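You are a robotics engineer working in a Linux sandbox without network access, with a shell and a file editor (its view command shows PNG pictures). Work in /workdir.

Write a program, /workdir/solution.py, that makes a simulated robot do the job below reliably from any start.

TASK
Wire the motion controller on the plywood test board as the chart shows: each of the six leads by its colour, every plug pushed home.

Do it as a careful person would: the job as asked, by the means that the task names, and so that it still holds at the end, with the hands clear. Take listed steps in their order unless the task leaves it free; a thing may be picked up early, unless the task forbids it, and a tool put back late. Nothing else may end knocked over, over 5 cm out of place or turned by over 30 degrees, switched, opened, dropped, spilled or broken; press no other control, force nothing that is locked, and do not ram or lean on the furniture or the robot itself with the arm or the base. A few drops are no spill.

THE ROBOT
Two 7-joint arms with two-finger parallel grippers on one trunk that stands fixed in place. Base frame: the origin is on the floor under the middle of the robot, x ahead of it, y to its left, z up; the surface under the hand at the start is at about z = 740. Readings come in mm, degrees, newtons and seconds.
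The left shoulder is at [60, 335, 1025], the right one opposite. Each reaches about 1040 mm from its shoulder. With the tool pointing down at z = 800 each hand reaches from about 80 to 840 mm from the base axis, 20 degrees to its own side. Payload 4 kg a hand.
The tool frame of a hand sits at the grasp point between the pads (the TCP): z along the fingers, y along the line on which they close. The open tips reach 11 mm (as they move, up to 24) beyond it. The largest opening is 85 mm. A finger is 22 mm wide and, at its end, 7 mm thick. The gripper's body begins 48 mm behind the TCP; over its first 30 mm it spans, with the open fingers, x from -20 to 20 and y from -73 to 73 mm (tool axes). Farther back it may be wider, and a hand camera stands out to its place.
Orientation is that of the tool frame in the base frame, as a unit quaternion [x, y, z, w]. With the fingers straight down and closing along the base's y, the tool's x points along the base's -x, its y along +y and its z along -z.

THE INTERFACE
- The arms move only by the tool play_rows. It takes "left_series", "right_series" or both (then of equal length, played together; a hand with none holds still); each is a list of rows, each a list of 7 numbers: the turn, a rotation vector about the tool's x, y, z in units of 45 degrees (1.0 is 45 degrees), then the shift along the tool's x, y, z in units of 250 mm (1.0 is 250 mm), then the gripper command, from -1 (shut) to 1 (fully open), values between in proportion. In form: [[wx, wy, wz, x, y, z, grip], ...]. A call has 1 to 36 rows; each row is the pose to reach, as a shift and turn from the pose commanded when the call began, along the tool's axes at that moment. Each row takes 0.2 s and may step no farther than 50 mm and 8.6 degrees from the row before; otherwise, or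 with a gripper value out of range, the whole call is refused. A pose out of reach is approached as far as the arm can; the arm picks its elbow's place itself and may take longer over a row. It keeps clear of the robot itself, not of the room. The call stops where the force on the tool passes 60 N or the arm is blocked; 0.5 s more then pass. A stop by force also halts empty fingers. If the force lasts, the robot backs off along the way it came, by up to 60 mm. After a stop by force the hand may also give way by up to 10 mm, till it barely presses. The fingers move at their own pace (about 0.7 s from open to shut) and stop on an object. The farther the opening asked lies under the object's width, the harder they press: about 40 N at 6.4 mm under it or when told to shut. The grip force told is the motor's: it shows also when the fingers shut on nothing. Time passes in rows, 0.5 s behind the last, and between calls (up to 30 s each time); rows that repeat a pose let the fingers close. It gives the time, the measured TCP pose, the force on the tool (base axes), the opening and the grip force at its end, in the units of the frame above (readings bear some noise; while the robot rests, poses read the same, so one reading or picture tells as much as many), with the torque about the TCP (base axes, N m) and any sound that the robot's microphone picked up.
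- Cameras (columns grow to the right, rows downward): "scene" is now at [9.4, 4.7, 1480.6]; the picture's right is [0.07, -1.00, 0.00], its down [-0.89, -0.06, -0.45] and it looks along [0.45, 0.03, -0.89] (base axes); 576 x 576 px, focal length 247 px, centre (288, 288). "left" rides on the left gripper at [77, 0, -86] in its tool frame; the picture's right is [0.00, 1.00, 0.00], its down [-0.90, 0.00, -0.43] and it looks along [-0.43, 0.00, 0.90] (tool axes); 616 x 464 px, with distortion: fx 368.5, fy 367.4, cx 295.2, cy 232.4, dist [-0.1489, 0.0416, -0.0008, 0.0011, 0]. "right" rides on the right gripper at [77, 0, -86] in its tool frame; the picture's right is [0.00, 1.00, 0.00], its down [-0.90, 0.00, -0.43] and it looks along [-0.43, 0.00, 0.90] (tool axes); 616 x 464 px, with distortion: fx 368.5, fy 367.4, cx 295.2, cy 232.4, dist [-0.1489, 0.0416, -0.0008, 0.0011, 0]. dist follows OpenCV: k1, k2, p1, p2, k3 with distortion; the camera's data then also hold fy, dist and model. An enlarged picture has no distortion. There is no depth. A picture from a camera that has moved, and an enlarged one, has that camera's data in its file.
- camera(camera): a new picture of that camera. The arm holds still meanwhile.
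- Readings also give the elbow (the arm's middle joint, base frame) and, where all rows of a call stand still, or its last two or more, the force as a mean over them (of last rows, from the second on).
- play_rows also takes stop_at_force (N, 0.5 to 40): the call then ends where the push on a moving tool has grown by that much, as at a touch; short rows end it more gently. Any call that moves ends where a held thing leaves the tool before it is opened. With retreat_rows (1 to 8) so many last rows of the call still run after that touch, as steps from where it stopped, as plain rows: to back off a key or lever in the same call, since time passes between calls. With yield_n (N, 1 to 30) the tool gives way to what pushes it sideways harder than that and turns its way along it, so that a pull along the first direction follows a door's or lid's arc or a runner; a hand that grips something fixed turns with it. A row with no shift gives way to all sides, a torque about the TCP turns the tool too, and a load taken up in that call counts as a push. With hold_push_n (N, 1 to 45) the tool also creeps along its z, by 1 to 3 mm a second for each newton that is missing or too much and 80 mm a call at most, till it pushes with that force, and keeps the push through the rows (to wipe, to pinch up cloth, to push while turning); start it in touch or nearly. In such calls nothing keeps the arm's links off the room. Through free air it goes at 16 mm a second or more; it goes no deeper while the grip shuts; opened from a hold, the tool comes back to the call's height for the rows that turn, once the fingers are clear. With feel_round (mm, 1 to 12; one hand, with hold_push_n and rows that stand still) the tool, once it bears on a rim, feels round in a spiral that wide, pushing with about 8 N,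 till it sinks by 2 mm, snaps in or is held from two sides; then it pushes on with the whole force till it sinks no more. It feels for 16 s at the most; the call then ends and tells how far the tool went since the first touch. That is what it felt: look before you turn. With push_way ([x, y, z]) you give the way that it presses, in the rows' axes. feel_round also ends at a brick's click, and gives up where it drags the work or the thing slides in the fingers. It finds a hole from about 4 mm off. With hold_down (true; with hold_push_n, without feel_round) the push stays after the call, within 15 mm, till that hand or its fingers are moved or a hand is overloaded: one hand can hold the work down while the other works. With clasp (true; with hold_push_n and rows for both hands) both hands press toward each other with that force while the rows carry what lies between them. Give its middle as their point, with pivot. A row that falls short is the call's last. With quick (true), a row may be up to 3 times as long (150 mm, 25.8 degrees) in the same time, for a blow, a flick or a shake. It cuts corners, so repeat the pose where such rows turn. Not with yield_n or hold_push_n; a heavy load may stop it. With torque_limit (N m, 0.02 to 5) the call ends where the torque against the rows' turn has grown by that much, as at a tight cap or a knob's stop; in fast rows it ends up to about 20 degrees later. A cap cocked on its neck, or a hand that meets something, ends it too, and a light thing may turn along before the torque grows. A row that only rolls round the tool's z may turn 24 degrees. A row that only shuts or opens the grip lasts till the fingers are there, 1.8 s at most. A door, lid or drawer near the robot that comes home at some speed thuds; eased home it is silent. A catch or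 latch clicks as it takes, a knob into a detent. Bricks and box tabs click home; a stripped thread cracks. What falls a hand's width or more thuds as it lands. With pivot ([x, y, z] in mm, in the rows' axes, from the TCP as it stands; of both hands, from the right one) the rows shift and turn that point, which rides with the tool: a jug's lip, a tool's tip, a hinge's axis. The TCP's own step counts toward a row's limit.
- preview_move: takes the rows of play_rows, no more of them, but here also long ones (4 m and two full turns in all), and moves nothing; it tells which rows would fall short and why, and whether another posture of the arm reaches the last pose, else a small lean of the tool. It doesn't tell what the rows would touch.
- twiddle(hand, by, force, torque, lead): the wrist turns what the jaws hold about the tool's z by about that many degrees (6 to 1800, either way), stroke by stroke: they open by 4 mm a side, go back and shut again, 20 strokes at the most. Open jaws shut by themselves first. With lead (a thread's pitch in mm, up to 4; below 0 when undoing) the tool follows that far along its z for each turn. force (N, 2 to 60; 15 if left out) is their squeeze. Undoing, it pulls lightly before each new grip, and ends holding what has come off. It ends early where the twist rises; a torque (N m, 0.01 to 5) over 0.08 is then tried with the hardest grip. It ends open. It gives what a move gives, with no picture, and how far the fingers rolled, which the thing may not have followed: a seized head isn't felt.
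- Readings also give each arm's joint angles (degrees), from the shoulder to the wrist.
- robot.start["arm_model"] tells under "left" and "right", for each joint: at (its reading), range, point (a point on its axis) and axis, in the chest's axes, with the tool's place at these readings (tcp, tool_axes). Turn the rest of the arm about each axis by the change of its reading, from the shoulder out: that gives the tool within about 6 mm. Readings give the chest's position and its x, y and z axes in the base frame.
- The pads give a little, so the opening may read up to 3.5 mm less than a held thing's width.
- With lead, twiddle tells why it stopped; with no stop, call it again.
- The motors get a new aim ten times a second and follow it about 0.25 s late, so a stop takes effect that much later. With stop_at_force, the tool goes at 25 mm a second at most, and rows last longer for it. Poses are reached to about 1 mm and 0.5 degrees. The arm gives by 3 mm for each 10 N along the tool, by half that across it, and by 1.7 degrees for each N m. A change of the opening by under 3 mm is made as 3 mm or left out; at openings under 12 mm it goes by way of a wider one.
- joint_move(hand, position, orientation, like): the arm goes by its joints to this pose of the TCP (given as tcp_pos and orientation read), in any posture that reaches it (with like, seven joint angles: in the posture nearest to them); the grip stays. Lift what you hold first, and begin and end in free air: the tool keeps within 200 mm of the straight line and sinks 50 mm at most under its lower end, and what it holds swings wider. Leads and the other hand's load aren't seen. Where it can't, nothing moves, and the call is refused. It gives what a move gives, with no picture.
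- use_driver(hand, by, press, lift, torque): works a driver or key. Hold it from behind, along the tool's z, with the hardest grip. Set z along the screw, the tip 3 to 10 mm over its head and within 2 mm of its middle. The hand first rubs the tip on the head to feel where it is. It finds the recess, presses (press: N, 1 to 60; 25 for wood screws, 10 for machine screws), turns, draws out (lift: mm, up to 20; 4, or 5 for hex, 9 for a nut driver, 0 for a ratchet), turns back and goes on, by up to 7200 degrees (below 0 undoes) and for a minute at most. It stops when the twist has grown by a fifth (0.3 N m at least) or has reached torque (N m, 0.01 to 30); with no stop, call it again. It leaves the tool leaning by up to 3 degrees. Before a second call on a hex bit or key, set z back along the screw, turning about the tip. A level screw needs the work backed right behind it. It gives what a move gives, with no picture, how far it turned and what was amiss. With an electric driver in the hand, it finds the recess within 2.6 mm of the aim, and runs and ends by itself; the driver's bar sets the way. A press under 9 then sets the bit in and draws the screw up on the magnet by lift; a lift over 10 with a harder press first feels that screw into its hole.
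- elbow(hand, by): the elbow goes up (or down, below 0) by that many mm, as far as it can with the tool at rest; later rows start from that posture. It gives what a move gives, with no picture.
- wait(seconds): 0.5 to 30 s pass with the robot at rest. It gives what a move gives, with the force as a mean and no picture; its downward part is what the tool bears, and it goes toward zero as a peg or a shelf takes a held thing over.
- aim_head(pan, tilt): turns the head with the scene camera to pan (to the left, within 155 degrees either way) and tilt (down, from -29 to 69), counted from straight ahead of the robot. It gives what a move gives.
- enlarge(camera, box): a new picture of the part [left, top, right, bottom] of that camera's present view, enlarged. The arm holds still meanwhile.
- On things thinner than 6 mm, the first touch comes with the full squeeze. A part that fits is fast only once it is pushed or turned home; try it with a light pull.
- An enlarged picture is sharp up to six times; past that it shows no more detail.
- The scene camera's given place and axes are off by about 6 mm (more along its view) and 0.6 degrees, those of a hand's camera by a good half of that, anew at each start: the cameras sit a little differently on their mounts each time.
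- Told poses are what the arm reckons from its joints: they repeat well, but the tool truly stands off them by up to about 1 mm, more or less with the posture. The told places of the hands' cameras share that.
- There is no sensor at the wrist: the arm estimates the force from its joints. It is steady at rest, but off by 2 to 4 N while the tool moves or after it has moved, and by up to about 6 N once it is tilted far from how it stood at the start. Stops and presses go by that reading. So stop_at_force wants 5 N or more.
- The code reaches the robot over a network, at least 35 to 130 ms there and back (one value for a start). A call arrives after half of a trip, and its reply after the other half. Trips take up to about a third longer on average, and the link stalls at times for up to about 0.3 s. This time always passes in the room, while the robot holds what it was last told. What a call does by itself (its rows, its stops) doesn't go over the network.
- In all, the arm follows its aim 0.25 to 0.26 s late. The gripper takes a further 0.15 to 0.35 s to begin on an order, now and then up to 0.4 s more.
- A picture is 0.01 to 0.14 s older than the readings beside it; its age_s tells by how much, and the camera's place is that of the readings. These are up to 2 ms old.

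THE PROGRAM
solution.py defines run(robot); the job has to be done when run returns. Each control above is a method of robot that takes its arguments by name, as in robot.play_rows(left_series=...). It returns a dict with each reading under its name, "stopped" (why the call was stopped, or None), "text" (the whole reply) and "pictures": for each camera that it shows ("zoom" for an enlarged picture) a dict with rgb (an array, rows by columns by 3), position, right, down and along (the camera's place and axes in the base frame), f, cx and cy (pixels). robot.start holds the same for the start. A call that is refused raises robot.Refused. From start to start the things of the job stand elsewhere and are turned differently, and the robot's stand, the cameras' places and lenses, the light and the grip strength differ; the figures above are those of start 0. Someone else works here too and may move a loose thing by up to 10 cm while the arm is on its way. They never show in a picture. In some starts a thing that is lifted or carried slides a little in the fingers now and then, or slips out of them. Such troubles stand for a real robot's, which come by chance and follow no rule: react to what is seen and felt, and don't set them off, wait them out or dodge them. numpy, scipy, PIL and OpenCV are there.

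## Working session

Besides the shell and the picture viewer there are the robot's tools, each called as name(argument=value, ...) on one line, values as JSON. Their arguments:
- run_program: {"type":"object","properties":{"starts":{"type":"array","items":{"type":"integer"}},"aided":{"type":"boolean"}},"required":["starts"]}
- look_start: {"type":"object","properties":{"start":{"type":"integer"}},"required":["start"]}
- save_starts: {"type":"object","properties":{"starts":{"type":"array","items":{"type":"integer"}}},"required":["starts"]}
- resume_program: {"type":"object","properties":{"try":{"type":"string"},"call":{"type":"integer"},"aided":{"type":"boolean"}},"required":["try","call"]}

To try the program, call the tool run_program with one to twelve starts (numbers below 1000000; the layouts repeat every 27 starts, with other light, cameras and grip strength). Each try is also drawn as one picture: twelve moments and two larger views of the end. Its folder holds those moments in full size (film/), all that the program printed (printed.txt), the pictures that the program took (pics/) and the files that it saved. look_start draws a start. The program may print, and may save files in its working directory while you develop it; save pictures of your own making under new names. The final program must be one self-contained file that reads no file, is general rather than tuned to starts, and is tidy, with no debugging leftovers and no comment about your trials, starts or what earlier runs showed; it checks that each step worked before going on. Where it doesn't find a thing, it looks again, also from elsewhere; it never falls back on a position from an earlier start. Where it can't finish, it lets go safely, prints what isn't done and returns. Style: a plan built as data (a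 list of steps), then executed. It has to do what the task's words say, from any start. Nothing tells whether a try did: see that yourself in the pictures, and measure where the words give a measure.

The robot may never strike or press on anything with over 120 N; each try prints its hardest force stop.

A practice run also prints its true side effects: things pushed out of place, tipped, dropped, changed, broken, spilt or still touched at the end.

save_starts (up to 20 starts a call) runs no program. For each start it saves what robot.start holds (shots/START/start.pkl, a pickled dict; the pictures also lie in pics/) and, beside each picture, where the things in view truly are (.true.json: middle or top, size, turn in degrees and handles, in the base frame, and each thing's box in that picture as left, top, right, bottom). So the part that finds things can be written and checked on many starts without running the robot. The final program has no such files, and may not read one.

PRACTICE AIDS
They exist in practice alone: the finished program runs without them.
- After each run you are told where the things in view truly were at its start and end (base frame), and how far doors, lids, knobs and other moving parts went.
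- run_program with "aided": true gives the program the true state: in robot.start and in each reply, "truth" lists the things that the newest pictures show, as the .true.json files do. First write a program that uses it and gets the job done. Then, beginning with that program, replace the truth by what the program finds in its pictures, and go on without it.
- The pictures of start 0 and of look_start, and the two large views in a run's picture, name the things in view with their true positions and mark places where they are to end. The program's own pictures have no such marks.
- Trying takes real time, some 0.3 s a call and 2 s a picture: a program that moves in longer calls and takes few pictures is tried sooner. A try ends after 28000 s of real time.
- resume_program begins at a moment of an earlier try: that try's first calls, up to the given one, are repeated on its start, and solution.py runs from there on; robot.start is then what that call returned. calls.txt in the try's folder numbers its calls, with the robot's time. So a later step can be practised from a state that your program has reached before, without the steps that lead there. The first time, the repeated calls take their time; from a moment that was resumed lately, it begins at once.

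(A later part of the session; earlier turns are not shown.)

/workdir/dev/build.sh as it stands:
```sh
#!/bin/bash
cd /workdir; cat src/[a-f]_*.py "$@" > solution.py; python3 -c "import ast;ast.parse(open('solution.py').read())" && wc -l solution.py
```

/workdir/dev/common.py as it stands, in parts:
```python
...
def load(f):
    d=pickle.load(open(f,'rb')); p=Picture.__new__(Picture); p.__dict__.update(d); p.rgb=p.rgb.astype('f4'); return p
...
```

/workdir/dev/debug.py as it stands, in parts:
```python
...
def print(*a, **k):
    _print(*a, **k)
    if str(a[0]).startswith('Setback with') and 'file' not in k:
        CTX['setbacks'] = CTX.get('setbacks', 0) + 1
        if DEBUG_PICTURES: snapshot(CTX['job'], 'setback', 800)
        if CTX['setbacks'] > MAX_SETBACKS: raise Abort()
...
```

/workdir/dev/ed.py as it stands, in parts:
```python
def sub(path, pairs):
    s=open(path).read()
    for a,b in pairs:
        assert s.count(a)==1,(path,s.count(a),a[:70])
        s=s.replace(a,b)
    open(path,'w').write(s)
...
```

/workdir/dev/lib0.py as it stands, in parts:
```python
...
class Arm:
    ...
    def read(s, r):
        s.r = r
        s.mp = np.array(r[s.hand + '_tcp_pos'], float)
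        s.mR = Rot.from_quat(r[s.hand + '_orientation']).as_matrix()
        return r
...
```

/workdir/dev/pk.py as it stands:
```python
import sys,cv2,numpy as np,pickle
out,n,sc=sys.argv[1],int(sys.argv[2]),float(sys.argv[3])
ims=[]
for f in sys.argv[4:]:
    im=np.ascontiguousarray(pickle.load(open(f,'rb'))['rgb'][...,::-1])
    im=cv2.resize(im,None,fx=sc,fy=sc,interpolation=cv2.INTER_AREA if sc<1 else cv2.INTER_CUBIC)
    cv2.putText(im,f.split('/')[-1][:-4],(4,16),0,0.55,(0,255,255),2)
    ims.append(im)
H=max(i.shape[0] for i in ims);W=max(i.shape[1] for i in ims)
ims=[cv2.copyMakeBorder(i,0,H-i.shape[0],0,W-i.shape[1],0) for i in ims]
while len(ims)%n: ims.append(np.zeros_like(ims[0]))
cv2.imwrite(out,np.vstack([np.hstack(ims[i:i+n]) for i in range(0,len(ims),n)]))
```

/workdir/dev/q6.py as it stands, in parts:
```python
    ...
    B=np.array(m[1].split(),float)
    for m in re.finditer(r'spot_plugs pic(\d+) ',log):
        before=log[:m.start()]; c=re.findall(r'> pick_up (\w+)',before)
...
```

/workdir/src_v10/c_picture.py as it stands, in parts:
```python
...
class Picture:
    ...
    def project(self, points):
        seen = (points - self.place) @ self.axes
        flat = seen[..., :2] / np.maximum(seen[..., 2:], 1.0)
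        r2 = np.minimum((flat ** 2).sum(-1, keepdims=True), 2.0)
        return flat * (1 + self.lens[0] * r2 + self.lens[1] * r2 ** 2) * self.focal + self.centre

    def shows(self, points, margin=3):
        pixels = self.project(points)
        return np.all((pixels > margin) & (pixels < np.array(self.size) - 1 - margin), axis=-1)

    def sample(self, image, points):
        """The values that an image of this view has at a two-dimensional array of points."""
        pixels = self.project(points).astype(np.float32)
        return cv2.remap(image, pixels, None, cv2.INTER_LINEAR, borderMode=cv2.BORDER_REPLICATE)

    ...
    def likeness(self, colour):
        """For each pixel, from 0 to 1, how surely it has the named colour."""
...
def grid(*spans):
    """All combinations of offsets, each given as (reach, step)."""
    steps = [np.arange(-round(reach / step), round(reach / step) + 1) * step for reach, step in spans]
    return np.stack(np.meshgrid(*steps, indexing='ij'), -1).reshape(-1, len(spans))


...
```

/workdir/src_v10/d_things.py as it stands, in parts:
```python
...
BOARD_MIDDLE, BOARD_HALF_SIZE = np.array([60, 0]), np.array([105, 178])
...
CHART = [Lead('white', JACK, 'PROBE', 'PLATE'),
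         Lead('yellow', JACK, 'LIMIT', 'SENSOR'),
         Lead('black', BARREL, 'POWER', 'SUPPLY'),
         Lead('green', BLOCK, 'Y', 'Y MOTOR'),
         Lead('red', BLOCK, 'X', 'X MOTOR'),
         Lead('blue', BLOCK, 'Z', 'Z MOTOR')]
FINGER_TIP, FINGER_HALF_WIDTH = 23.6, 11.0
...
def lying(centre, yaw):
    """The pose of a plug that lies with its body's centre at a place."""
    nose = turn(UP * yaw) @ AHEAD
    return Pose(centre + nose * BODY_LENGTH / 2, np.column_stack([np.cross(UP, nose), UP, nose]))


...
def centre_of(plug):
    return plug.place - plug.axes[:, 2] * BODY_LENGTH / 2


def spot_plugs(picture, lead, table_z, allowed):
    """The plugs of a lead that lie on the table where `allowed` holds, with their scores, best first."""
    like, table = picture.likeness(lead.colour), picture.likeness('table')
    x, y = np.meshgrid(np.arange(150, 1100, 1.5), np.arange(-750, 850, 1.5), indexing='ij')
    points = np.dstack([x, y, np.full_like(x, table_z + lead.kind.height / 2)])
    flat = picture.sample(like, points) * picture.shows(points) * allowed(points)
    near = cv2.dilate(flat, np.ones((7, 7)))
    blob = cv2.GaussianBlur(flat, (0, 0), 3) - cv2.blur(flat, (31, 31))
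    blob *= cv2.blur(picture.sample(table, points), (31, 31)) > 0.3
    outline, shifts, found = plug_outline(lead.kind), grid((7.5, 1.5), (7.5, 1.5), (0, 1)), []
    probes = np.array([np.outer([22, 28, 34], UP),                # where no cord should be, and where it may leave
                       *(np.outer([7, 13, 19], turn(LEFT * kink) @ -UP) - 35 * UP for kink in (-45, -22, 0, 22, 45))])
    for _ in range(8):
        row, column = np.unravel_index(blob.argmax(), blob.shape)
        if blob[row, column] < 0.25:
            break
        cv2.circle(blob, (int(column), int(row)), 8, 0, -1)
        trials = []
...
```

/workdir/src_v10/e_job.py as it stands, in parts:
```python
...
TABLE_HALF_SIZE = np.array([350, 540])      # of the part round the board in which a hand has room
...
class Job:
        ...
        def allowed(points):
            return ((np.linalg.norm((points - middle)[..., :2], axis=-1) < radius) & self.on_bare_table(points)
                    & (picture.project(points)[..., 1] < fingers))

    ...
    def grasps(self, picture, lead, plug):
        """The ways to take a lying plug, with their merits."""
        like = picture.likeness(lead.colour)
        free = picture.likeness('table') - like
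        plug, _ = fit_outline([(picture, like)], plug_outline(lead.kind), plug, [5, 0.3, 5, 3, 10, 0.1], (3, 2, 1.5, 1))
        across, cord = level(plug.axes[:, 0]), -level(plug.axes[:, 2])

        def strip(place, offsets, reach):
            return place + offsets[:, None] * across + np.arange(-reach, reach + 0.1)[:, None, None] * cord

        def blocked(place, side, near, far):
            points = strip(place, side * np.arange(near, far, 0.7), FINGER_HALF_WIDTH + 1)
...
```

```bash
cd /workdir && cat dev/q8.py; echo ------; cat dev/q10.py; echo ------; cat dev/common.py; echo -----; cat dev/debug.py; ls runs | tail -30
```

```text
exec(open('/workdir/dev/common.py').read())
import re
src=open('src/d_things.py').read(); src=src[src.index('def spot_plugs'):src.index('def overlap')].replace("    kept = []\n","    print([(round(float(s),2),np.round(centre_of(q)[:2])) for s,q in found], 'blob',blob.max())\n    kept = []\n"); exec(src)
for a in sys.argv[1:]:
    run,s,n=a.split(':'); n=int(n); d=f'runs/{run}_start{s}'
    log=open(d+'/log.txt').read(); B=np.array(re.search(r'fit_board.*?<\[(.*?)\]',log)[1].split(),float)
    p=load(glob.glob(d+f'/p{n:03d}*')[0]); before=log[:log.index(f'spot_plugs pic{n} ')]; col=re.findall(r'> pick_up (\w+)',before)[-1]
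    lead=[l for l in CHART if l.colour==col][0]
    bare=lambda pts: ~np.all(np.abs(pts[...,:2]-B[:2]-BOARD_MIDDLE)<BOARD_HALF_SIZE,axis=-1)
    if hasattr(p,'tool'): al=lambda pts: bare(pts)&(p.project(pts)[...,1] < p.project(p.tool[0]+p.tool[1]@[12,0,FINGER_TIP])[1])&(np.linalg.norm((pts-p.tool[0])[...,:2],axis=-1)<400)
    else: al=bare
    print(a,col,[t['centre'] for t in p.truth if t['name']==col+' plug'], np.round(p.place), [round(float(p.scale(np.array(t['centre']))),2) for t in p.truth if t['name']==col+' plug'])
    spot_plugs(p,lead,B[2]-42,al)
------
exec(open('/workdir/dev/common.py').read())
part=int(sys.argv[1])
if part==0:
    J=pickle.load(open('out/lying.pkl','rb')); seen=set(); rows=[]
    for f,col,B,T,hand in J:
        if col!='yellow': continue
        s=int(f.split('start')[1].split('/')[0]); k=(s,col,f.split('_')[-1])
        if k in seen: continue
        seen.add(k); p=load(f); lead=[l for l in CHART if l.colour==col][0]
        bare=lambda pts: ~np.all(np.abs(pts[...,:2]-B[:2]-BOARD_MIDDLE)<BOARD_HALF_SIZE,axis=-1)
        al=(lambda pts: bare(pts)&(p.project(pts)[...,1] < p.project(p.tool[0]+p.tool[1]@[12,0,FINGER_TIP])[1])&(np.linalg.norm((pts-p.tool[0])[...,:2],axis=-1)<160)) if hand else bare
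        r=[(round(float(sc),2),round(min(np.linalg.norm((centre_of(q)+2.3*q.axes[:,2]-t['centre'])[:2]) for t in T))) for sc,q in spot_plugs(p,lead,B[2]-42,al)]
        rows.append((min([x[0] for x in r] or [0]),f[5:],r))
    print(len(rows))
    for x in sorted(rows)[:14]: print(x[1:])
    print('far',[x[1:] for x in rows if any(e>18 for _,e in x[2])])
else:
    out=[]
    for f in sorted(glob.glob('runs/034_*/f*_plug.pkl'))+sorted(glob.glob('runs/023_*/f*_plug.pkl')):
        d=pickle.load(open(f,'rb'))
        if d['colour']!='yellow': continue
        ps=[load(glob.glob(os.path.dirname(f)+f'/p{n:03d}*')[0]) for n in d['pics']]; views=[(p,p.likeness('yellow')) for p in ps]
        kind=PlugKind(*d['kind']); e=Pose(*d['expected'])
        r,q=spot_hanging(views,kind,e,*d['args']) if d['args'] else fit_plug(views,kind,e)
        o=Pose(*d['result']); out.append((np.linalg.norm(centre_of(r)-centre_of(o)),f[5:],bool(d['args']),round(d['q'],2),round(q,2),round(math.degrees(math.acos(min(1,r.axes[:,2]@o.axes[:,2]))),1)))
    print(len(out),'mean q old/new',np.mean([x[3] for x in out]),np.mean([x[4] for x in out]))
    for x in sorted(out)[::-1][:10]: print(x)
------
import pickle,glob,json,sys,time,os
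for f in sorted(glob.glob('/workdir/src/[a-f]_*.py')): exec(compile(open(f).read(),f,'exec'))
np.set_printoptions(precision=2, suppress=True, linewidth=200)
def load(f):
    d=pickle.load(open(f,'rb')); p=Picture.__new__(Picture); p.__dict__.update(d); p.rgb=p.rgb.astype('f4'); return p
def truths(s): return json.load(open(f'/workdir/shots/{s%27}/pics/000_scene.true.json'))['things']
def sheet(ims,n,out,sc=1):
    ims=[cv2.resize(np.clip(i,0,255).astype('u1'),None,fx=sc,fy=sc,interpolation=cv2.INTER_AREA) for i in ims]
    ims=[i if i.ndim==3 else np.dstack([i]*3) for i in ims]
    H=max(i.shape[0] for i in ims);W=max(i.shape[1] for i in ims)
    ims=[cv2.copyMakeBorder(i,0,H-i.shape[0],0,W-i.shape[1],0) for i in ims]
    while len(ims)%n: ims.append(np.zeros_like(ims[0]))
    cv2.imwrite(out,np.vstack([np.hstack(ims[i:i+n]) for i in range(0,len(ims),n)])[...,::-1])
-----


# ======== development wrapper
import sys, pickle, time, traceback, functools
DEBUG_PICTURES = True
MAX_SETBACKS = 12
DROPS = 0
BLIND_EVERY = 0
HIGH_EVERY = 0
LOOK_AT_EMPTY = False
np.set_printoptions(precision=1, suppress=True, linewidth=220)
LOG = open('log.txt', 'w'); CTX = {'n': 0, 'job': None, 'tag': '', 'truth': []}
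def log(*a):
    j = CTX['job']; print('%6.1f' % (j.cell.readings['time_s'] if j else 0), *a, file=LOG); LOG.flush()
def short(v):
    if isinstance(v, Arm): return v.hand
    if isinstance(v, Lead): return v.colour
    if isinstance(v, Pose): return f'<{v.place} z{np.round(v.axes[:,2]*57.3,0)} x{np.round(v.axes[:,0]*57.3,0)}>'
    if isinstance(v, Picture): return f'pic{getattr(v,"n","")}'
    if isinstance(v, Grasp): return f'Grasp({v.merit:.2f} {v.place} {v.opening} {v.behind} {v.drag})'
    if isinstance(v, PlugKind): return f'K{v.width}'
    if isinstance(v, (list, tuple)): return '[' + ' '.join(short(x) for x in v[:4]) + ']'
    if isinstance(v, float): return '%.2f' % v
    if callable(v): return ''
    return str(v).replace('\n', '')
_look = Cell.look
def look(self, camera, at=None, field=None, shift=np.zeros(3)):
    p = _look(self, camera, at, field, shift); CTX['n'] += 1; p.n = CTX['n']
    d = dict(p.__dict__); d['rgb'] = np.round(d['rgb']).astype('u1'); d['tag'] = CTX['tag']; d['truth'] = CTX['truth']
    if camera != 'scene':
        a = getattr(self, camera); d['tool'] = a.measured; d['width'] = a.width
    pickle.dump(d, open(f'p{p.n:03d}_{camera}.pkl', 'wb'))
    return p
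Cell.look = look
_call = Cell.call
def call(self, tool, **k):
    r = _call(self, tool, **k)
    t = r.get('truth')
    if t: CTX['truth'] = t['things'] if isinstance(t, dict) else t
    extra = [l[:150] for l in r['text'].split('\n') if l and not l.startswith(('left', 'right', 'chest', 'head', 'time', 'stops so far'))]
    if tool == 'joint_move' and not CTX['tag'].startswith(('find_', 'withdraw')): log('      ! joint_move', k['hand'], np.array(k['position']))
    if extra or 'hold_push_n' in k: log('      !', tool, {a: b for a, b in k.items() if 'series' not in a and a != 'push_way'}, extra)
    return r
Cell.call = call
def truth_of(colour):
    return [(np.array(t['centre']), t.get('yaw'), t.get('tilt')) for t in CTX['truth'] if t['name'] == colour + ' plug']
def traced(f, show_args=True):
    @functools.wraps(f)
    def g(*a, **k):
        r = f(*a, **k)
        if f.__name__ in ('fit_plug', 'spot_hanging'):
            if f.__name__ == 'fit_plug' and sys._getframe(1).f_code.co_name == 'spot_hanging': return r
            ns = [v[0].n for v in a[0]]; tilt, yaw = tilt_and_yaw(r[0].axes)
            log('   ', f.__name__, ns, 'q %.2f' % r[1], 'd', r[0].place - a[2].place, 'tilt', tilt[:2], '%.0f' % np.linalg.norm(tilt), 'yaw %.0f' % yaw,
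                *[f'ERR {r[0].place - 10.7 * r[0].axes[:, 2] - c} yaw {y} tilt {t}' for c, y, t in truth_of(CTX['colour']) if c[2] < 900])
            pickle.dump(dict(pics=ns, colour=CTX['colour'], kind=tuple(a[1]), expected=tuple(a[2]), args=a[3:], result=tuple(r[0]), q=r[1]), open(f'f{ns[-1]:03d}_plug.pkl', 'wb'))
        elif f.__name__ == 'fit_socket':
            log('    fit_socket', short(a[0]), r[0].place, 'd', r[0].place - a[1].place, 'q %.2f' % r[1])
            pickle.dump(dict(pics=[p.n for p in a[0]], expected=tuple(a[1]), hole=a[2], result=tuple(r[0]), q=r[1]), open(f'f{a[0][-1].n:03d}_socket.pkl', 'wb'))
        else: log('   ', f.__name__, short(a[0]), '->', short(r))
        return r
    return g
for _n in ('fit_plug', 'spot_hanging', 'fit_socket', 'spot_plugs', 'fit_board', 'spot_board', 'nose_is_broad'):
    if _n in globals(): globals()[_n] = traced(globals()[_n])
def state(job):
    return ' '.join(f'| {x.hand[0]} {np.round(x.measured[0]).astype(int)} w{x.width} F{np.round(x.reading("ft_force")).astype(int)} q{np.round(x.reading("joint angles")).astype(int)}'.replace('  ', ' ').replace('  ', ' ').replace('[ ', '[') for x in job.arms)
def step_traced(name):
    f = getattr(Job, name)
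    def g(self, *a, **k):
        CTX['job'] = self; CTX['tag'] = name + ' ' + ' '.join(short(x) for x in a if isinstance(x, (Arm, Lead, str)))
        CTX['colour'] = ([x.colour for x in a if isinstance(x, Lead)] or [CTX.get('colour')])[0]
        log('>', CTX['tag'], *[short(x) for x in a if isinstance(x, Grasp) and name == 'feel_down'])
        try: r = f(self, *a, **k)
        except Setback as e:
            if not hasattr(e, 'told'): e.told = 1; log('  SETBACK in', name, e, state(self))
            raise
        if name in DETAIL:
            log('  <', name, short(r), state(self))
        return r
    setattr(Job, name, g)
DETAIL = ('easiest_turn', 'close_in', 'feel_down', 'pick_up', 'take_for_pushing', 'hand_over', 'plug_in')
def in_hand(job, arm, colour, why):
    place, axes = arm.measured; P = Pose(arm.front, axes @ turn(LEFT * arm.held.lean))
    p = arm.look(P.place - 6 * P.axes[:, 2], 60)
    for c, yaw, tilt in truth_of(colour):
        if np.linalg.norm(c - place) < 60:
            log('    INHAND', why, arm.hand, colour, f'pic{p.n}', 'w', arm.width, 'true centre off (plug axes)', (c - (P.place - 10.7 * P.axes[:, 2])) @ P.axes, 'lean %.0f' % arm.held.lean, 'yaw', yaw, 'tilt', tilt)
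def snapshot(job, why, field=620):
    CTX['tag'] = why
    p = job.cell.look('scene', job.board.place + [-20, 0, 60], field); log('    SNAP', why, f'pic{p.n}')
def after(name, hook):
    f = getattr(Job, name)
    @functools.wraps(f)
    def g(self, *a, **k):
        r = f(self, *a, **k); hook(self, *a); return r
    setattr(Job, name, g)
if DEBUG_PICTURES:
    after('take_for_pushing', lambda j, arm, lead, *a: arm.held and in_hand(j, arm, lead.colour, 'taken'))
    after('aim', lambda j, arm, lead, *a: in_hand(j, arm, lead.colour, 'aimed'))
    after('hand_over', lambda j, *a: snapshot(j, 'handed'))
    after('turn_round', lambda j, *a: snapshot(j, 'turned', 800))
    after('park', lambda j: j.board and j.seated and snapshot(j, 'parked', 400))
for _n in [n for n in vars(Job) if callable(vars(Job)[n]) and n in DETAIL + ('find_board', 'calibrate', 'survey', 'find_lead', 'best_grasp', 'carry_to_station', 'carry_to_controller', 'take_out', 'unplug', 'gather', 'inspect', 'give_up', 'take_low', 'take_high', 'easiest_turn', 'close_in', 'aim', 'put_down', 'withdraw', 'turn_round')]:
    step_traced(_n)
_differs = Picture.differs_from
def differs(self, other):
    change = cv2.GaussianBlur(self.rgb - other.rgb * (self.rgb.mean() / other.rgb.mean()), (0, 0), 1.5)
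    log('    moved px', np.count_nonzero(np.abs(change).max(2) > 12), f'pic{self.n}'); return _differs(self, other)
Picture.differs_from = differs
_play = Cell.play
def play(self, series, **k):
    r = _play(self, series, **k)
    held = [a for a in series if a.held and not a.held.in_socket and a.opening == SHUT and a.place[2] > 830]
    if DROPS and held and not k and not r['stopped']:
        if 'rng' not in CTX:
            CTX['rng'] = np.random.default_rng(int(abs(sum(self.robot.start['left_tcp_pos'])) * 10) + SEED); CTX['plays'] = 0
            CTX['drops'] = set(CTX['rng'].integers(1, 130, DROPS).tolist())
        CTX['plays'] += 1
        if CTX['plays'] in CTX['drops']:
            a = held[CTX['rng'].integers(len(held))]; log('  TEST DROP', a.hand, np.round(a.place))
            a.opening = 22; _play(self, {a: [(a.place, a.axes)] * 4}); a.opening = SHUT; _play(self, {a: [(a.place, a.axes)] * 2})
            raise Setback('test drop')
    return r
SEED = 1
Cell.play = play
def look_at_empty(job):
    for lead in CHART:
        job.seated = {lead.controller, lead.device}
        with suppress(Setback): Job_inspect(job, lead)
    job.seated = set()
Job_inspect = Job.inspect.__closure__[0].cell_contents
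if LOOK_AT_EMPTY: after('survey', look_at_empty)
_take_low = Job.take_low
def take_low(self, holder, taker, lead):
    CTX['takes'] = CTX.get('takes', 0) + 1
    if HIGH_EVERY and (CTX['takes'] + int(abs(sum(self.cell.robot.start['left_tcp_pos'])) * 10)) % HIGH_EVERY == 0: log('  TEST HIGH'); return False
    return _take_low(self, holder, taker, lead)
Job.take_low = take_low
_searches = Job.searches
def searches(self, lead):
    CTX['searches'] = CTX.get('searches', 0) + 1
    blind = BLIND_EVERY and (CTX['searches'] + int(abs(sum(self.cell.robot.start['left_tcp_pos'])) * 10)) % BLIND_EVERY == 0
    if blind: log('  TEST BLIND')
    for k, plugs in enumerate(_searches(self, lead)): yield [] if blind and k < 7 else plugs
Job.searches = searches
class Abort(Exception): pass
_print = print
def print(*a, **k):
    _print(*a, **k)
    if str(a[0]).startswith('Setback with') and 'file' not in k:
        CTX['setbacks'] = CTX.get('setbacks', 0) + 1
        if DEBUG_PICTURES: snapshot(CTX['job'], 'setback', 800)
        if CTX['setbacks'] > MAX_SETBACKS: raise Abort()
_run = run
def run(robot):
    if 'experiment' in globals(): experiment(robot)
    try: _run(robot)
    except Abort: print('ABORTED'); log('ABORTED')
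    except Exception: log(traceback.format_exc()); print('CRASH', traceback.format_exc()[-300:])
    log('END')
032_start17
033_start17
034_start109
034_start128
034_start134
034_start137
034_start155
034_start158
034_start168
034_start176
034_start179
034_start46
035_start107
035_start109
035_start126
035_start135
035_start141
035_start153
035_start161
035_start184
036_start135
037_start141
038_start107
039_start135
040_start141
041_start135
042_start135
043_start135
044_start135
045_start135
```

```bash
cd /workdir && grep -n -i -E "white|spot|BLIND" runs/035_start161/log.txt | head -40; ls runs/035_start161 | head -50
```

```text
4:  17.3     spot_board pic1 -> [<[566.  38. 782.] z[ 0.  0. 57.] x[57.  0.  0.]> 0.89]
9:  46.1 > gather white
12:  51.9 > pick_up white
13:  51.9 > find_lead white
16:  51.9   TEST BLIND
17:  51.9     spot_plugs pic5 -> []
18:  51.9     spot_plugs pic6 -> [[0.891322 <[ 715.4 -263.1  747.3] z[ 6. 57.  0.] x[-57.   6.   0.]>] [0.86626863 <[ 674.9 -264.6  747.3] z[ 6. 57.  0.] x[-57.   6.   0.]>]]
19:  51.9     spot_plugs pic7 -> [[0.6335619 <[ 715.4 -285.9  747.3] z[  6. -57.   0.] x[57.  6. -0.]>]]
20:  51.9     spot_plugs pic8 -> []
21:  51.9     spot_plugs pic9 -> [[0.8511499 <[ 674.9 -264.6  747.3] z[ 6. 57.  0.] x[-57.   6.   0.]>] [0.8410859 <[ 715.4 -263.1  747.3] z[ 6. 57.  0.] x[-57.   6.   0.]>]]
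22:  51.9     spot_plugs pic10 -> [[0.6539463 <[791.9 147.6 747.3] z[  6. -57.   0.] x[57.  6. -0.]>]]
23:  51.9     spot_plugs pic11 -> [[0.85675615 <[ 670.6 -264.6  747.3] z[-6. 57.  0.] x[-57.  -6.   0.]>] [0.84356856 <[ 715.4 -263.1  747.3] z[ 6. 57.  0.] x[-57.   6.   0.]>]]
24:  60.3     spot_plugs pic12 -> []
25:  60.3     spot_plugs pic13 -> [[0.70757174 <[766.4  77.1 747.3] z[  6. -57.   0.] x[57.  6. -0.]>]]
28:  71.2 > best_grasp left white
29:  71.2     spot_plugs pic14 -> [[0.7491181 <[757.6   6.6 747.3] z[ -6. -57.   0.] x[57. -6.  0.]>] [0.73699105 <[761.9 155.4 747.3] z[ 6. 57.  0.] x[-57.   6.   0.]>]]
30:  73.4 > best_grasp left white
31:  73.4     spot_plugs pic15 -> [[0.7326411 <[760.4  56.4 747.3] z[ 6. 57.  0.] x[-57.   6.   0.]>] [0.723802 <[761.9  84.9 747.3] z[ 6. 57.  0.] x[-57.   6.   0.]>]]
32:  79.8 > best_grasp left white
33:  79.8     spot_plugs pic16 -> [[0.7699813 <[764.9 131.4 747.3] z[ 6. 57.  0.] x[-57.   6.   0.]>] [0.6986066 <[760.6  -3.9 747.3] z[ -6. -57.   0.] x[57. -6.  0.]>]]
34:  86.0 > best_grasp left white
35:  86.0     spot_plugs pic17 -> [[0.7835679 <[760.4  62.4 747.3] z[ 6. 57.  0.] x[-57.   6.   0.]>]]
40: 100.3 > best_grasp left white
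41: 100.3     spot_plugs pic18 -> [[0.7458456 <[764.9 125.4 747.3] z[ 6. 57.  0.] x[-57.   6.   0.]>] [0.67836213 <[760.6  -3.9 747.3] z[ -6. -57.   0.] x[57. -6.  0.]>]]
42: 102.7 > best_grasp left white
43: 102.7     spot_plugs pic19 -> [[0.7841502 <[766.4 194.4 747.3] z[ 6. 57.  0.] x[-57.   6.   0.]>] [0.76957875 <[764.9  42.6 747.3] z[  6. -57.   0.] x[57.  6. -0.]>]]
44: 109.0 > best_grasp left white
45: 109.0     spot_plugs pic20 -> [[0.7962124 <[761.9 122.4 747.3] z[ 6. 57.  0.] x[-57.   6.   0.]>] [0.7089105 <[761.9  93.9 747.3] z[ 6. 57.  0.] x[-57.   6.   0.]>]]
46: 115.0 > best_grasp left white
47: 115.0     spot_plugs pic21 -> [[0.7051088 <[764.9 159.9 747.3] z[ 6. 57.  0.] x[-57.   6.   0.]>] [0.6836762 <[760.6  15.6 747.3] z[ -6. -57.   0.] x[57. -6.  0.]>]]
52: 127.0 > best_grasp left white
53: 127.0     spot_plugs pic22 -> [[0.6747541 <[764.9  83.1 747.3] z[  6. -57.   0.] x[57.  6. -0.]>] [0.61740255 <[766.4 153.6 747.3] z[  6. -57.   0.] x[57.  6. -0.]>]]
54: 133.2 > best_grasp left white
55: 133.2     spot_plugs pic23 -> [[0.6842206 <[761.9  84.6 747.3] z[  6. -57.   0.] x[57.  6. -0.]>] [0.6797056 <[764.9 219.9 747.3] z[ 6. 57.  0.] x[-57.   6.   0.]>]]
56: 139.2 > best_grasp left white
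57: 139.2     spot_plugs pic24 -> [[0.6718236 <[763.6 143.1 747.3] z[ -6. -57.   0.] x[57. -6.  0.]>] [0.6049579 <[769.4 284.4 747.3] z[ 6. 57.  0.] x[-57.   6.   0.]>]]
58: 142.3 > best_grasp left white
59: 142.3     spot_plugs pic25 -> [[0.66183054 <[770.9 314.4 747.3] z[ 6. 57.  0.] x[-57.   6.   0.]>]]
64: 153.1 > best_grasp left white
65: 153.1     spot_plugs pic26 -> [[0.6045439 <[764.  309.  747.3] z[-57.   0.   0.] x[ -0. -57.   0.]>]]
calls.txt
f035_plug.pkl
f037_plug.pkl
f045_plug.pkl
f047_plug.pkl
f055_plug.pkl
f057_plug.pkl
f060_socket.pkl
f061_socket.pkl
f063_socket.pkl
f064_socket.pkl
f066_socket.pkl
f067_socket.pkl
f074_plug.pkl
f076_plug.pkl
f082_plug.pkl
f084_plug.pkl
f087_socket.pkl
f088_socket.pkl
f090_socket.pkl
f091_socket.pkl
f093_socket.pkl
f094_socket.pkl
f110_plug.pkl
f112_plug.pkl
f118_plug.pkl
f120_plug.pkl
f123_socket.pkl
f124_socket.pkl
f126_socket.pkl
f127_socket.pkl
f129_socket.pkl
f130_socket.pkl
f141_plug.pkl
f143_plug.pkl
f149_plug.pkl
f151_plug.pkl
f154_socket.pkl
f155_socket.pkl
f157_socket.pkl
f158_socket.pkl
f160_socket.pkl
f161_socket.pkl
f171_plug.pkl
f173_plug.pkl
f183_plug.pkl
f185_plug.pkl
f191_plug.pkl
f193_plug.pkl
f196_socket.pkl
```

```bash
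cd /workdir && cat > dev/q11.py <<'EOF'
exec(open('/workdir/dev/common.py').read())
import re
def band(p,like,pose):
    out=[]
    for along in (38,-62):
        pts=pose.place+(grid((3.5,3.5),(0,1),(12,2))+[0,0,along])@pose.axes.T
        v=p.sample(like,pts.reshape(3,-1,3)).mean(1)
        out.append(round(float(v.min()),2))
    return out
lead=CHART[0]
rows=[]
for d,ns in (('runs/035_start161',range(5,29)),('runs/035_start107',range(5,30))):
    log=open(d+'/log.txt').read(); B=np.array(re.search(r'fit_board.*?<\[(.*?)\]',log)[1].split(),float)
    for n in [int(x) for x in re.findall(r'spot_plugs pic(\d+) ',log)]:
        before=log[:log.index(f'spot_plugs pic{n} ')]; col=re.findall(r'> pick_up (\w+)',before)[-1]
        if col!='white': continue
        p=load(glob.glob(d+f'/p{n:03d}*')[0])
        bare=lambda pts: ~np.all(np.abs(pts[...,:2]-B[:2]-BOARD_MIDDLE)<BOARD_HALF_SIZE,axis=-1)&np.all(np.abs(pts[...,:2]-B[:2])<TABLE_HALF_SIZE,axis=-1)
        al=(lambda pts: bare(pts)&(p.project(pts)[...,1] < p.project(p.tool[0]+p.tool[1]@[12,0,FINGER_TIP])[1])&(np.linalg.norm((pts-p.tool[0])[...,:2],axis=-1)<400)) if hasattr(p,'tool') else bare
        like=p.likeness('white')
        print(d[5:],n,hasattr(p,'tool'),[(round(float(s),2),np.round(centre_of(q)[:2]-B[:2]).tolist(),band(p,like,q)) for s,q in spot_plugs(p,lead,B[2]-42,al)])
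EOF
python3 dev/q11.py
```

```text
035_start161 5 False []
035_start161 6 False [(0.89, [153.0, -301.0], [0.0, 0.0]), (0.87, [112.0, -303.0], [0.0, 0.0])]
035_start161 7 False [(0.63, [153.0, -298.0], [1.0, 0.0])]
035_start161 8 False []
035_start161 9 False [(0.85, [112.0, -303.0], [0.0, 0.0]), (0.84, [153.0, -301.0], [0.0, 0.0])]
035_start161 10 False [(0.65, [229.0, 135.0], [1.0, 1.0])]
035_start161 11 False [(0.86, [111.0, -303.0], [0.0, 0.0]), (0.84, [153.0, -301.0], [0.0, 0.0])]
035_start161 12 True []
035_start161 13 True [(0.71, [204.0, 65.0], [1.0, 0.09])]
035_start161 14 True [(0.75, [198.0, -6.0], [0.0, 0.0]), (0.74, [199.0, 117.0], [0.0, 0.0])]
035_start161 15 True [(0.72, [198.0, 36.0], [0.0, 0.0]), (0.66, [198.0, -1.0], [0.0, 0.0])]
035_start161 16 True [(0.77, [202.0, 93.0], [0.11, 0.0]), (0.7, [201.0, -16.0], [0.0, 0.0])]
035_start161 17 True [(0.78, [198.0, 24.0], [0.0, 0.0])]
035_start161 18 True [(0.75, [202.0, 87.0], [0.98, 0.0]), (0.68, [201.0, -16.0], [0.0, 0.0])]
035_start161 19 True [(0.78, [204.0, 156.0], [0.0, 0.0]), (0.77, [202.0, 32.0], [0.01, 0.0])]
035_start161 20 True [(0.78, [199.0, 81.0], [0.0, 0.0]), (0.72, [199.0, 53.0], [0.0, 0.0])]
035_start161 21 True [(0.71, [202.0, 122.0], [0.78, 0.0]), (0.68, [201.0, 3.0], [0.0, 0.0])]
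035_start161 22 True [(0.67, [202.0, 71.0], [0.0, 0.0]), (0.62, [204.0, 141.0], [0.0, 0.0])]
035_start161 23 True [(0.69, [199.0, 72.0], [1.0, 0.0]), (0.68, [202.0, 182.0], [0.83, 0.0])]
035_start161 24 True [(0.67, [204.0, 131.0], [0.0, 0.66]), (0.61, [207.0, 246.0], [1.0, 0.0])]
035_start161 25 True [(0.66, [208.0, 276.0], [0.0, 0.16])]
035_start161 26 True [(0.6, [216.0, 282.0], [0.0, 0.0])]
035_start161 27 True [(0.75, [213.0, 144.0], [1.0, 0.86])]
035_start161 28 True [(0.61, [220.0, 278.0], [0.0, 0.4])]
035_start161 30 False [(0.65, [235.0, 32.0], [0.94, 1.0])]
035_start161 31 False [(0.89, [153.0, -301.0], [0.0, 0.0]), (0.88, [112.0, -303.0], [0.0, 0.0])]
035_start161 32 True [(0.96, [132.0, -309.0], [0.0, 0.0]), (0.95, [93.0, -312.0], [0.0, 0.0])]
035_start107 5 False []
035_start107 6 False [(0.93, [100.0, -310.0], [0.0, 0.0]), (0.93, [140.0, -308.0], [0.0, 0.0])]
035_start107 7 False []
035_start107 8 False []
035_start107 9 False [(0.92, [100.0, -310.0], [0.0, 0.0]), (0.92, [140.0, -308.0], [0.0, 0.0])]
035_start107 10 False [(0.6, [217.0, 137.0], [1.0, 1.0])]
035_start107 11 False [(0.94, [140.0, -308.0], [0.0, 0.0]), (0.93, [98.0, -310.0], [0.0, 0.0])]
035_start107 12 True []
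035_start107 13 True [(0.71, [200.0, 68.0], [0.96, 0.02]), (0.61, [205.0, 280.0], [0.0, 0.52])]
035_start107 14 True [(0.74, [204.0, 124.0], [0.0, 0.0]), (0.67, [204.0, 97.0], [0.0, 0.0])]
035_start107 15 True [(0.75, [204.0, 163.0], [0.93, 0.0]), (0.69, [200.0, 49.0], [0.0, 0.0])]
035_start107 16 True [(0.7, [202.0, 115.0], [0.0, 0.09])]
035_start107 17 True [(0.77, [202.0, 44.0], [0.0, 0.0]), (0.77, [204.0, 158.0], [0.84, 0.0])]
035_start107 18 True [(0.78, [202.0, 121.0], [0.0, 0.31]), (0.67, [205.0, 235.0], [0.0, 0.0])]
035_start107 19 True [(0.78, [202.0, 40.0], [0.4, 0.0]), (0.74, [205.0, 173.0], [0.93, 0.0])]
035_start107 20 True [(0.69, [202.0, 124.0], [0.0, 0.46])]
035_start107 21 True [(0.76, [202.0, 43.0], [0.0, 0.0]), (0.75, [205.0, 163.0], [0.81, 0.0])]
035_start107 22 True [(0.77, [208.0, 125.0], [0.0, 0.48])]
035_start107 23 True [(0.8, [211.0, 166.0], [0.85, 0.0]), (0.78, [206.0, 43.0], [0.0, 0.0])]
035_start107 24 True [(0.74, [208.0, 128.0], [0.0, 0.5])]
035_start107 25 True [(0.77, [206.0, 49.0], [0.0, 0.0]), (0.75, [211.0, 173.0], [0.83, 0.0])]
035_start107 26 True [(0.79, [211.0, 124.0], [0.0, 0.46]), (0.74, [212.0, 152.0], [0.0, 0.83])]
035_start107 27 True [(0.79, [211.0, 86.0], [0.01, 0.0]), (0.66, [212.0, 119.0], [0.14, 0.01])]
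035_start107 28 True [(0.8, [212.0, 113.0], [0.0, 0.01]), (0.78, [208.0, 22.0], [0.0, 0.01])]
035_start107 29 True [(0.81, [211.0, 59.0], [0.0, 0.23]), (0.67, [208.0, 4.0], [0.0, 0.08])]
035_start107 31 False []
035_start107 32 False [(0.93, [100.0, -310.0], [0.0, 0.0]), (0.93, [140.0, -308.0], [0.0, 0.0])]
035_start107 33 True [(0.95, [91.0, -313.0], [0.0, 0.0]), (0.95, [132.0, -311.0], [0.0, 0.0])]
```

```bash
cd /workdir && python3 dev/pk.py /tmp/a.png 3 0.8 runs/035_start161/p010* runs/035_start161/p013* runs/035_start161/p014* runs/035_start161/p017* runs/035_start161/p025* runs/035_start161/p026*
```

```text
(no output)
```

View /tmp/a.png

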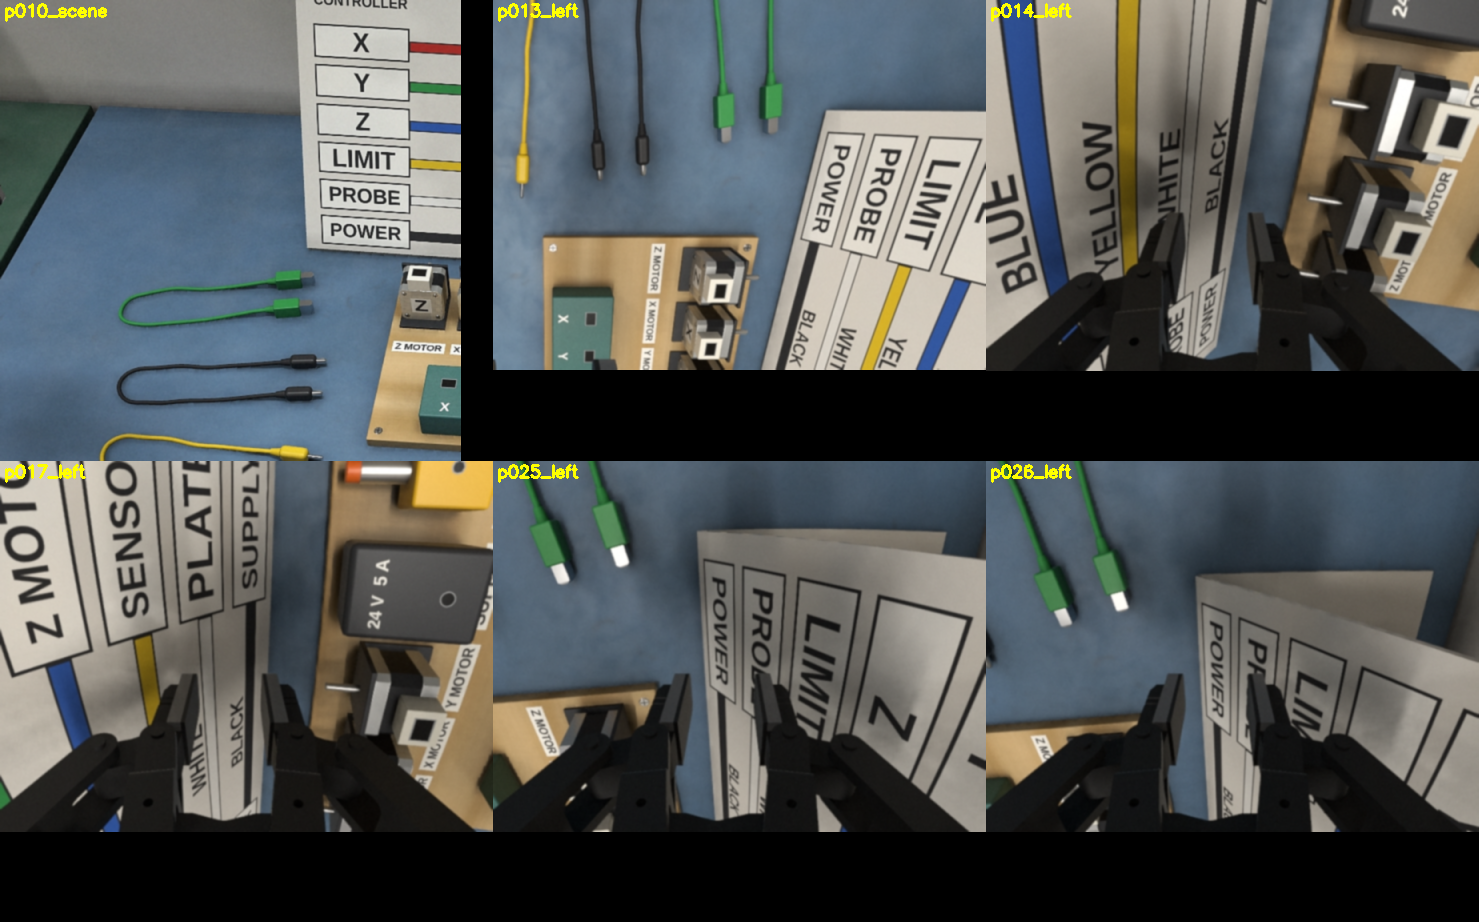

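```bash
cd /workdir && cat > /tmp/e.py <<'EOF'
exec(open('/workdir/dev/ed.py').read())
sub(D,[("""    like, table = picture.likeness(lead.colour), picture.likeness('table')
""","""    like = picture.likeness(lead.colour)
"""),
("""    flat = picture.sample(like, points) * picture.shows(points) * allowed(points)
""","""    table = picture.sample(picture.likeness('table'), points)
    bulky = cv2.morphologyEx(np.uint8(cv2.blur(table, (5, 5)) < 0.4), cv2.MORPH_OPEN, np.ones((35, 35)))       # like the chart
    flat = picture.sample(like, points) * picture.shows(points) * allowed(points) * (bulky == 0)
"""),
("""    blob *= cv2.blur(picture.sample(table, points), (31, 31)) > 0.3
""","""    blob *= cv2.blur(table, (31, 31)) > 0.3
""")])
EOF
python3 /tmp/e.py && python3 dev/q11.py | grep -v "\[\]$"
cat > dev/q12.py <<'EOF'
exec(open('/workdir/dev/common.py').read())
new=spot_plugs
src=open('src_v10/d_things.py').read(); exec(src[src.index('def spot_plugs'):src.index('def overlap')]); old=spot_plugs
J=pickle.load(open('out/lying.pkl','rb')); seen=set(); n=0; part=int(sys.argv[1])
for f,col,B,T,hand in J:
    s=int(f.split('start')[1].split('/')[0]); k=(s,col,f.split('_')[-1])
    if k in seen or s%2!=part: continue
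    seen.add(k); p=load(f); lead=[l for l in CHART if l.colour==col][0]
    bare=lambda pts: ~np.all(np.abs(pts[...,:2]-B[:2]-BOARD_MIDDLE)<BOARD_HALF_SIZE,axis=-1)
    al=(lambda pts: bare(pts)&(p.project(pts)[...,1] < p.project(p.tool[0]+p.tool[1]@[12,0,FINGER_TIP])[1])&(np.linalg.norm((pts-p.tool[0])[...,:2],axis=-1)<160)) if hand else bare
    a,b=[[(round(float(sc),2),round(min(np.linalg.norm((centre_of(q)+2.3*q.axes[:,2]-t['centre'])[:2]) for t in T))) for sc,q in fn(p,lead,B[2]-42,al)] for fn in (old,new)]
    n+=1
    if len(a)!=len(b) or any(abs(x[0]-y[0])>0.04 for x,y in zip(a,b)): print(f[5:],col,a,b,flush=True)
print(n,'done')
EOF
(OMP_NUM_THREADS=1 timeout 560 python3 dev/q12.py 0 > /tmp/o0 &  OMP_NUM_THREADS=1 timeout 560 python3 dev/q12.py 1 > /tmp/o1; wait); cat /tmp/o0 /tmp/o1
```

```text
035_start161 6 False [(0.89, [153.0, -301.0], [0.0, 0.0]), (0.87, [112.0, -303.0], [0.0, 0.0])]
035_start161 7 False [(0.63, [153.0, -298.0], [1.0, 0.0])]
035_start161 9 False [(0.85, [112.0, -303.0], [0.0, 0.0]), (0.84, [153.0, -301.0], [0.0, 0.0])]
035_start161 11 False [(0.86, [111.0, -303.0], [0.0, 0.0]), (0.84, [153.0, -301.0], [0.0, 0.0])]
035_start161 31 False [(0.89, [153.0, -301.0], [0.0, 0.0]), (0.88, [112.0, -303.0], [0.0, 0.0])]
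035_start161 32 True [(0.96, [132.0, -309.0], [0.0, 0.0]), (0.95, [93.0, -312.0], [0.0, 0.0])]
035_start107 6 False [(0.93, [100.0, -310.0], [0.0, 0.0]), (0.93, [140.0, -308.0], [0.0, 0.0])]
035_start107 9 False [(0.92, [100.0, -310.0], [0.0, 0.0]), (0.92, [140.0, -308.0], [0.0, 0.0])]
035_start107 11 False [(0.94, [140.0, -308.0], [0.0, 0.0]), (0.93, [98.0, -310.0], [0.0, 0.0])]
035_start107 32 False [(0.93, [100.0, -310.0], [0.0, 0.0]), (0.93, [140.0, -308.0], [0.0, 0.0])]
035_start107 33 True [(0.95, [91.0, -313.0], [0.0, 0.0]), (0.95, [132.0, -311.0], [0.0, 0.0])]
219 done
186 done
```

```bash
cd /workdir && dev/build.sh && (timeout 500 python3 dev/fake.py 0 3 11 > /tmp/o0 2>&1 & timeout 500 python3 dev/fake.py 0.01 5 20 > /tmp/o1 2>&1; wait); tail -n 20 /tmp/o0 /tmp/o1; dev/build.sh; python3 -m pyflakes solution.py 2>&1 | head; awk 'length>130' solution.py | wc -l; grep -n -i -E "start [0-9]|trial[s ]|debug|TODO|open\(" solution.py | head
```

```text
1597 solution.py
==> /tmp/o0 <==
start 3 sim time 773 margin 3 ('left', 6, array([ 590.,  250., 1170.])) [] {} {} {'hang': 12, 'low': 12} cpu 4
start 11 sim time 764 margin 5 ('left', 6, array([ 584.,  402., 1170.])) [] {} {} {'hang': 12, 'low': 12} cpu 3

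==> /tmp/o1 <==
Setback with the white lead from PROBE to PLATE: the lead has slipped from the left hand.
Setback with the white lead from PROBE to PLATE: the lead has slipped from the right hand.
Setback with the white lead from PROBE to PLATE: the lead has slipped from the left hand.
Setback with the red lead from X to X MOTOR: the lead has slipped from the left hand.
Setback with the red lead from X to X MOTOR: the lead has slipped from the left hand.
start 5 sim time 1074 margin 2 ('right', 6, array([ 382., -120., 1281.])) [] {('right', 6, 'lift'): (4, 2), ('right', 6, 'show'): (2, 3)} {} {'hang': 16, 'low': 17, 'high': 1} cpu 5
Setback with the yellow lead from LIMIT to SENSOR: the lead has slipped from the left hand.
Setback with the black lead from POWER to SUPPLY: the lead has slipped from the left hand.
Setback with the green lead from Y to Y MOTOR: the green lead has come out again.
Setback with checking the leads: the black lead has come out again.
Setback with the black lead from POWER to SUPPLY: the black lead has come out again.
Setback with checking the leads: the green lead has come out again.
start 20 sim time 1233 margin 3 ('right', 6, array([ 400., -110., 1281.])) [] {('right', 6, 'lift'): (1, 3)} {} {'hang': 16, 'low': 17} cpu 6
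1597 solution.py
python3.13: No module named pyflakes
0
645:        shifts, trials = grid(span, span, (6, 3)), []
650:            trials.append((score.max(), Pose(board.place + shifts[score.argmax()], axes)))
651:        board = max(trials, key=lambda trial: trial[0])[1]
657:    outline, trials = socket_outline([(np.zeros(3), hole)]), []
663:        trials.append((score.max() * (1 if sign > 0 else 0.6), views, shifts[score.argmax()]))
664:    _, views, shift = max(trials, key=lambda trial: trial[0])
743:        trials = []
750:            trials.append((score.max() + 0.15 * (max(behind) - ahead - 1), pose))
751:        score, pose = max(trials, key=lambda trial: trial[0])
759:    return sorted((trial for trial in kept if trial[0] > 0.6), key=lambda trial: -trial[0])[:2]
```

```bash
cd /workdir && python3 - <<'EOF'
import cv2,numpy as np,glob
ims=[]
for s in list(range(100,127)):
    f=f'shots/{s}/pics/000_scene.png'
    im=cv2.imread(f)
    if im is None: continue
    c=im[40:260,150:450].copy(); cv2.putText(c,str(s),(2,14),0,0.5,(0,255,255),1); ims.append(c)
while len(ims)%6: ims.append(np.zeros_like(ims[0]))
cv2.imwrite('/tmp/a.png',np.vstack([np.hstack(ims[i:i+6]) for i in range(0,len(ims),6)])); print(len(ims))
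EOF
```

```text
30
```

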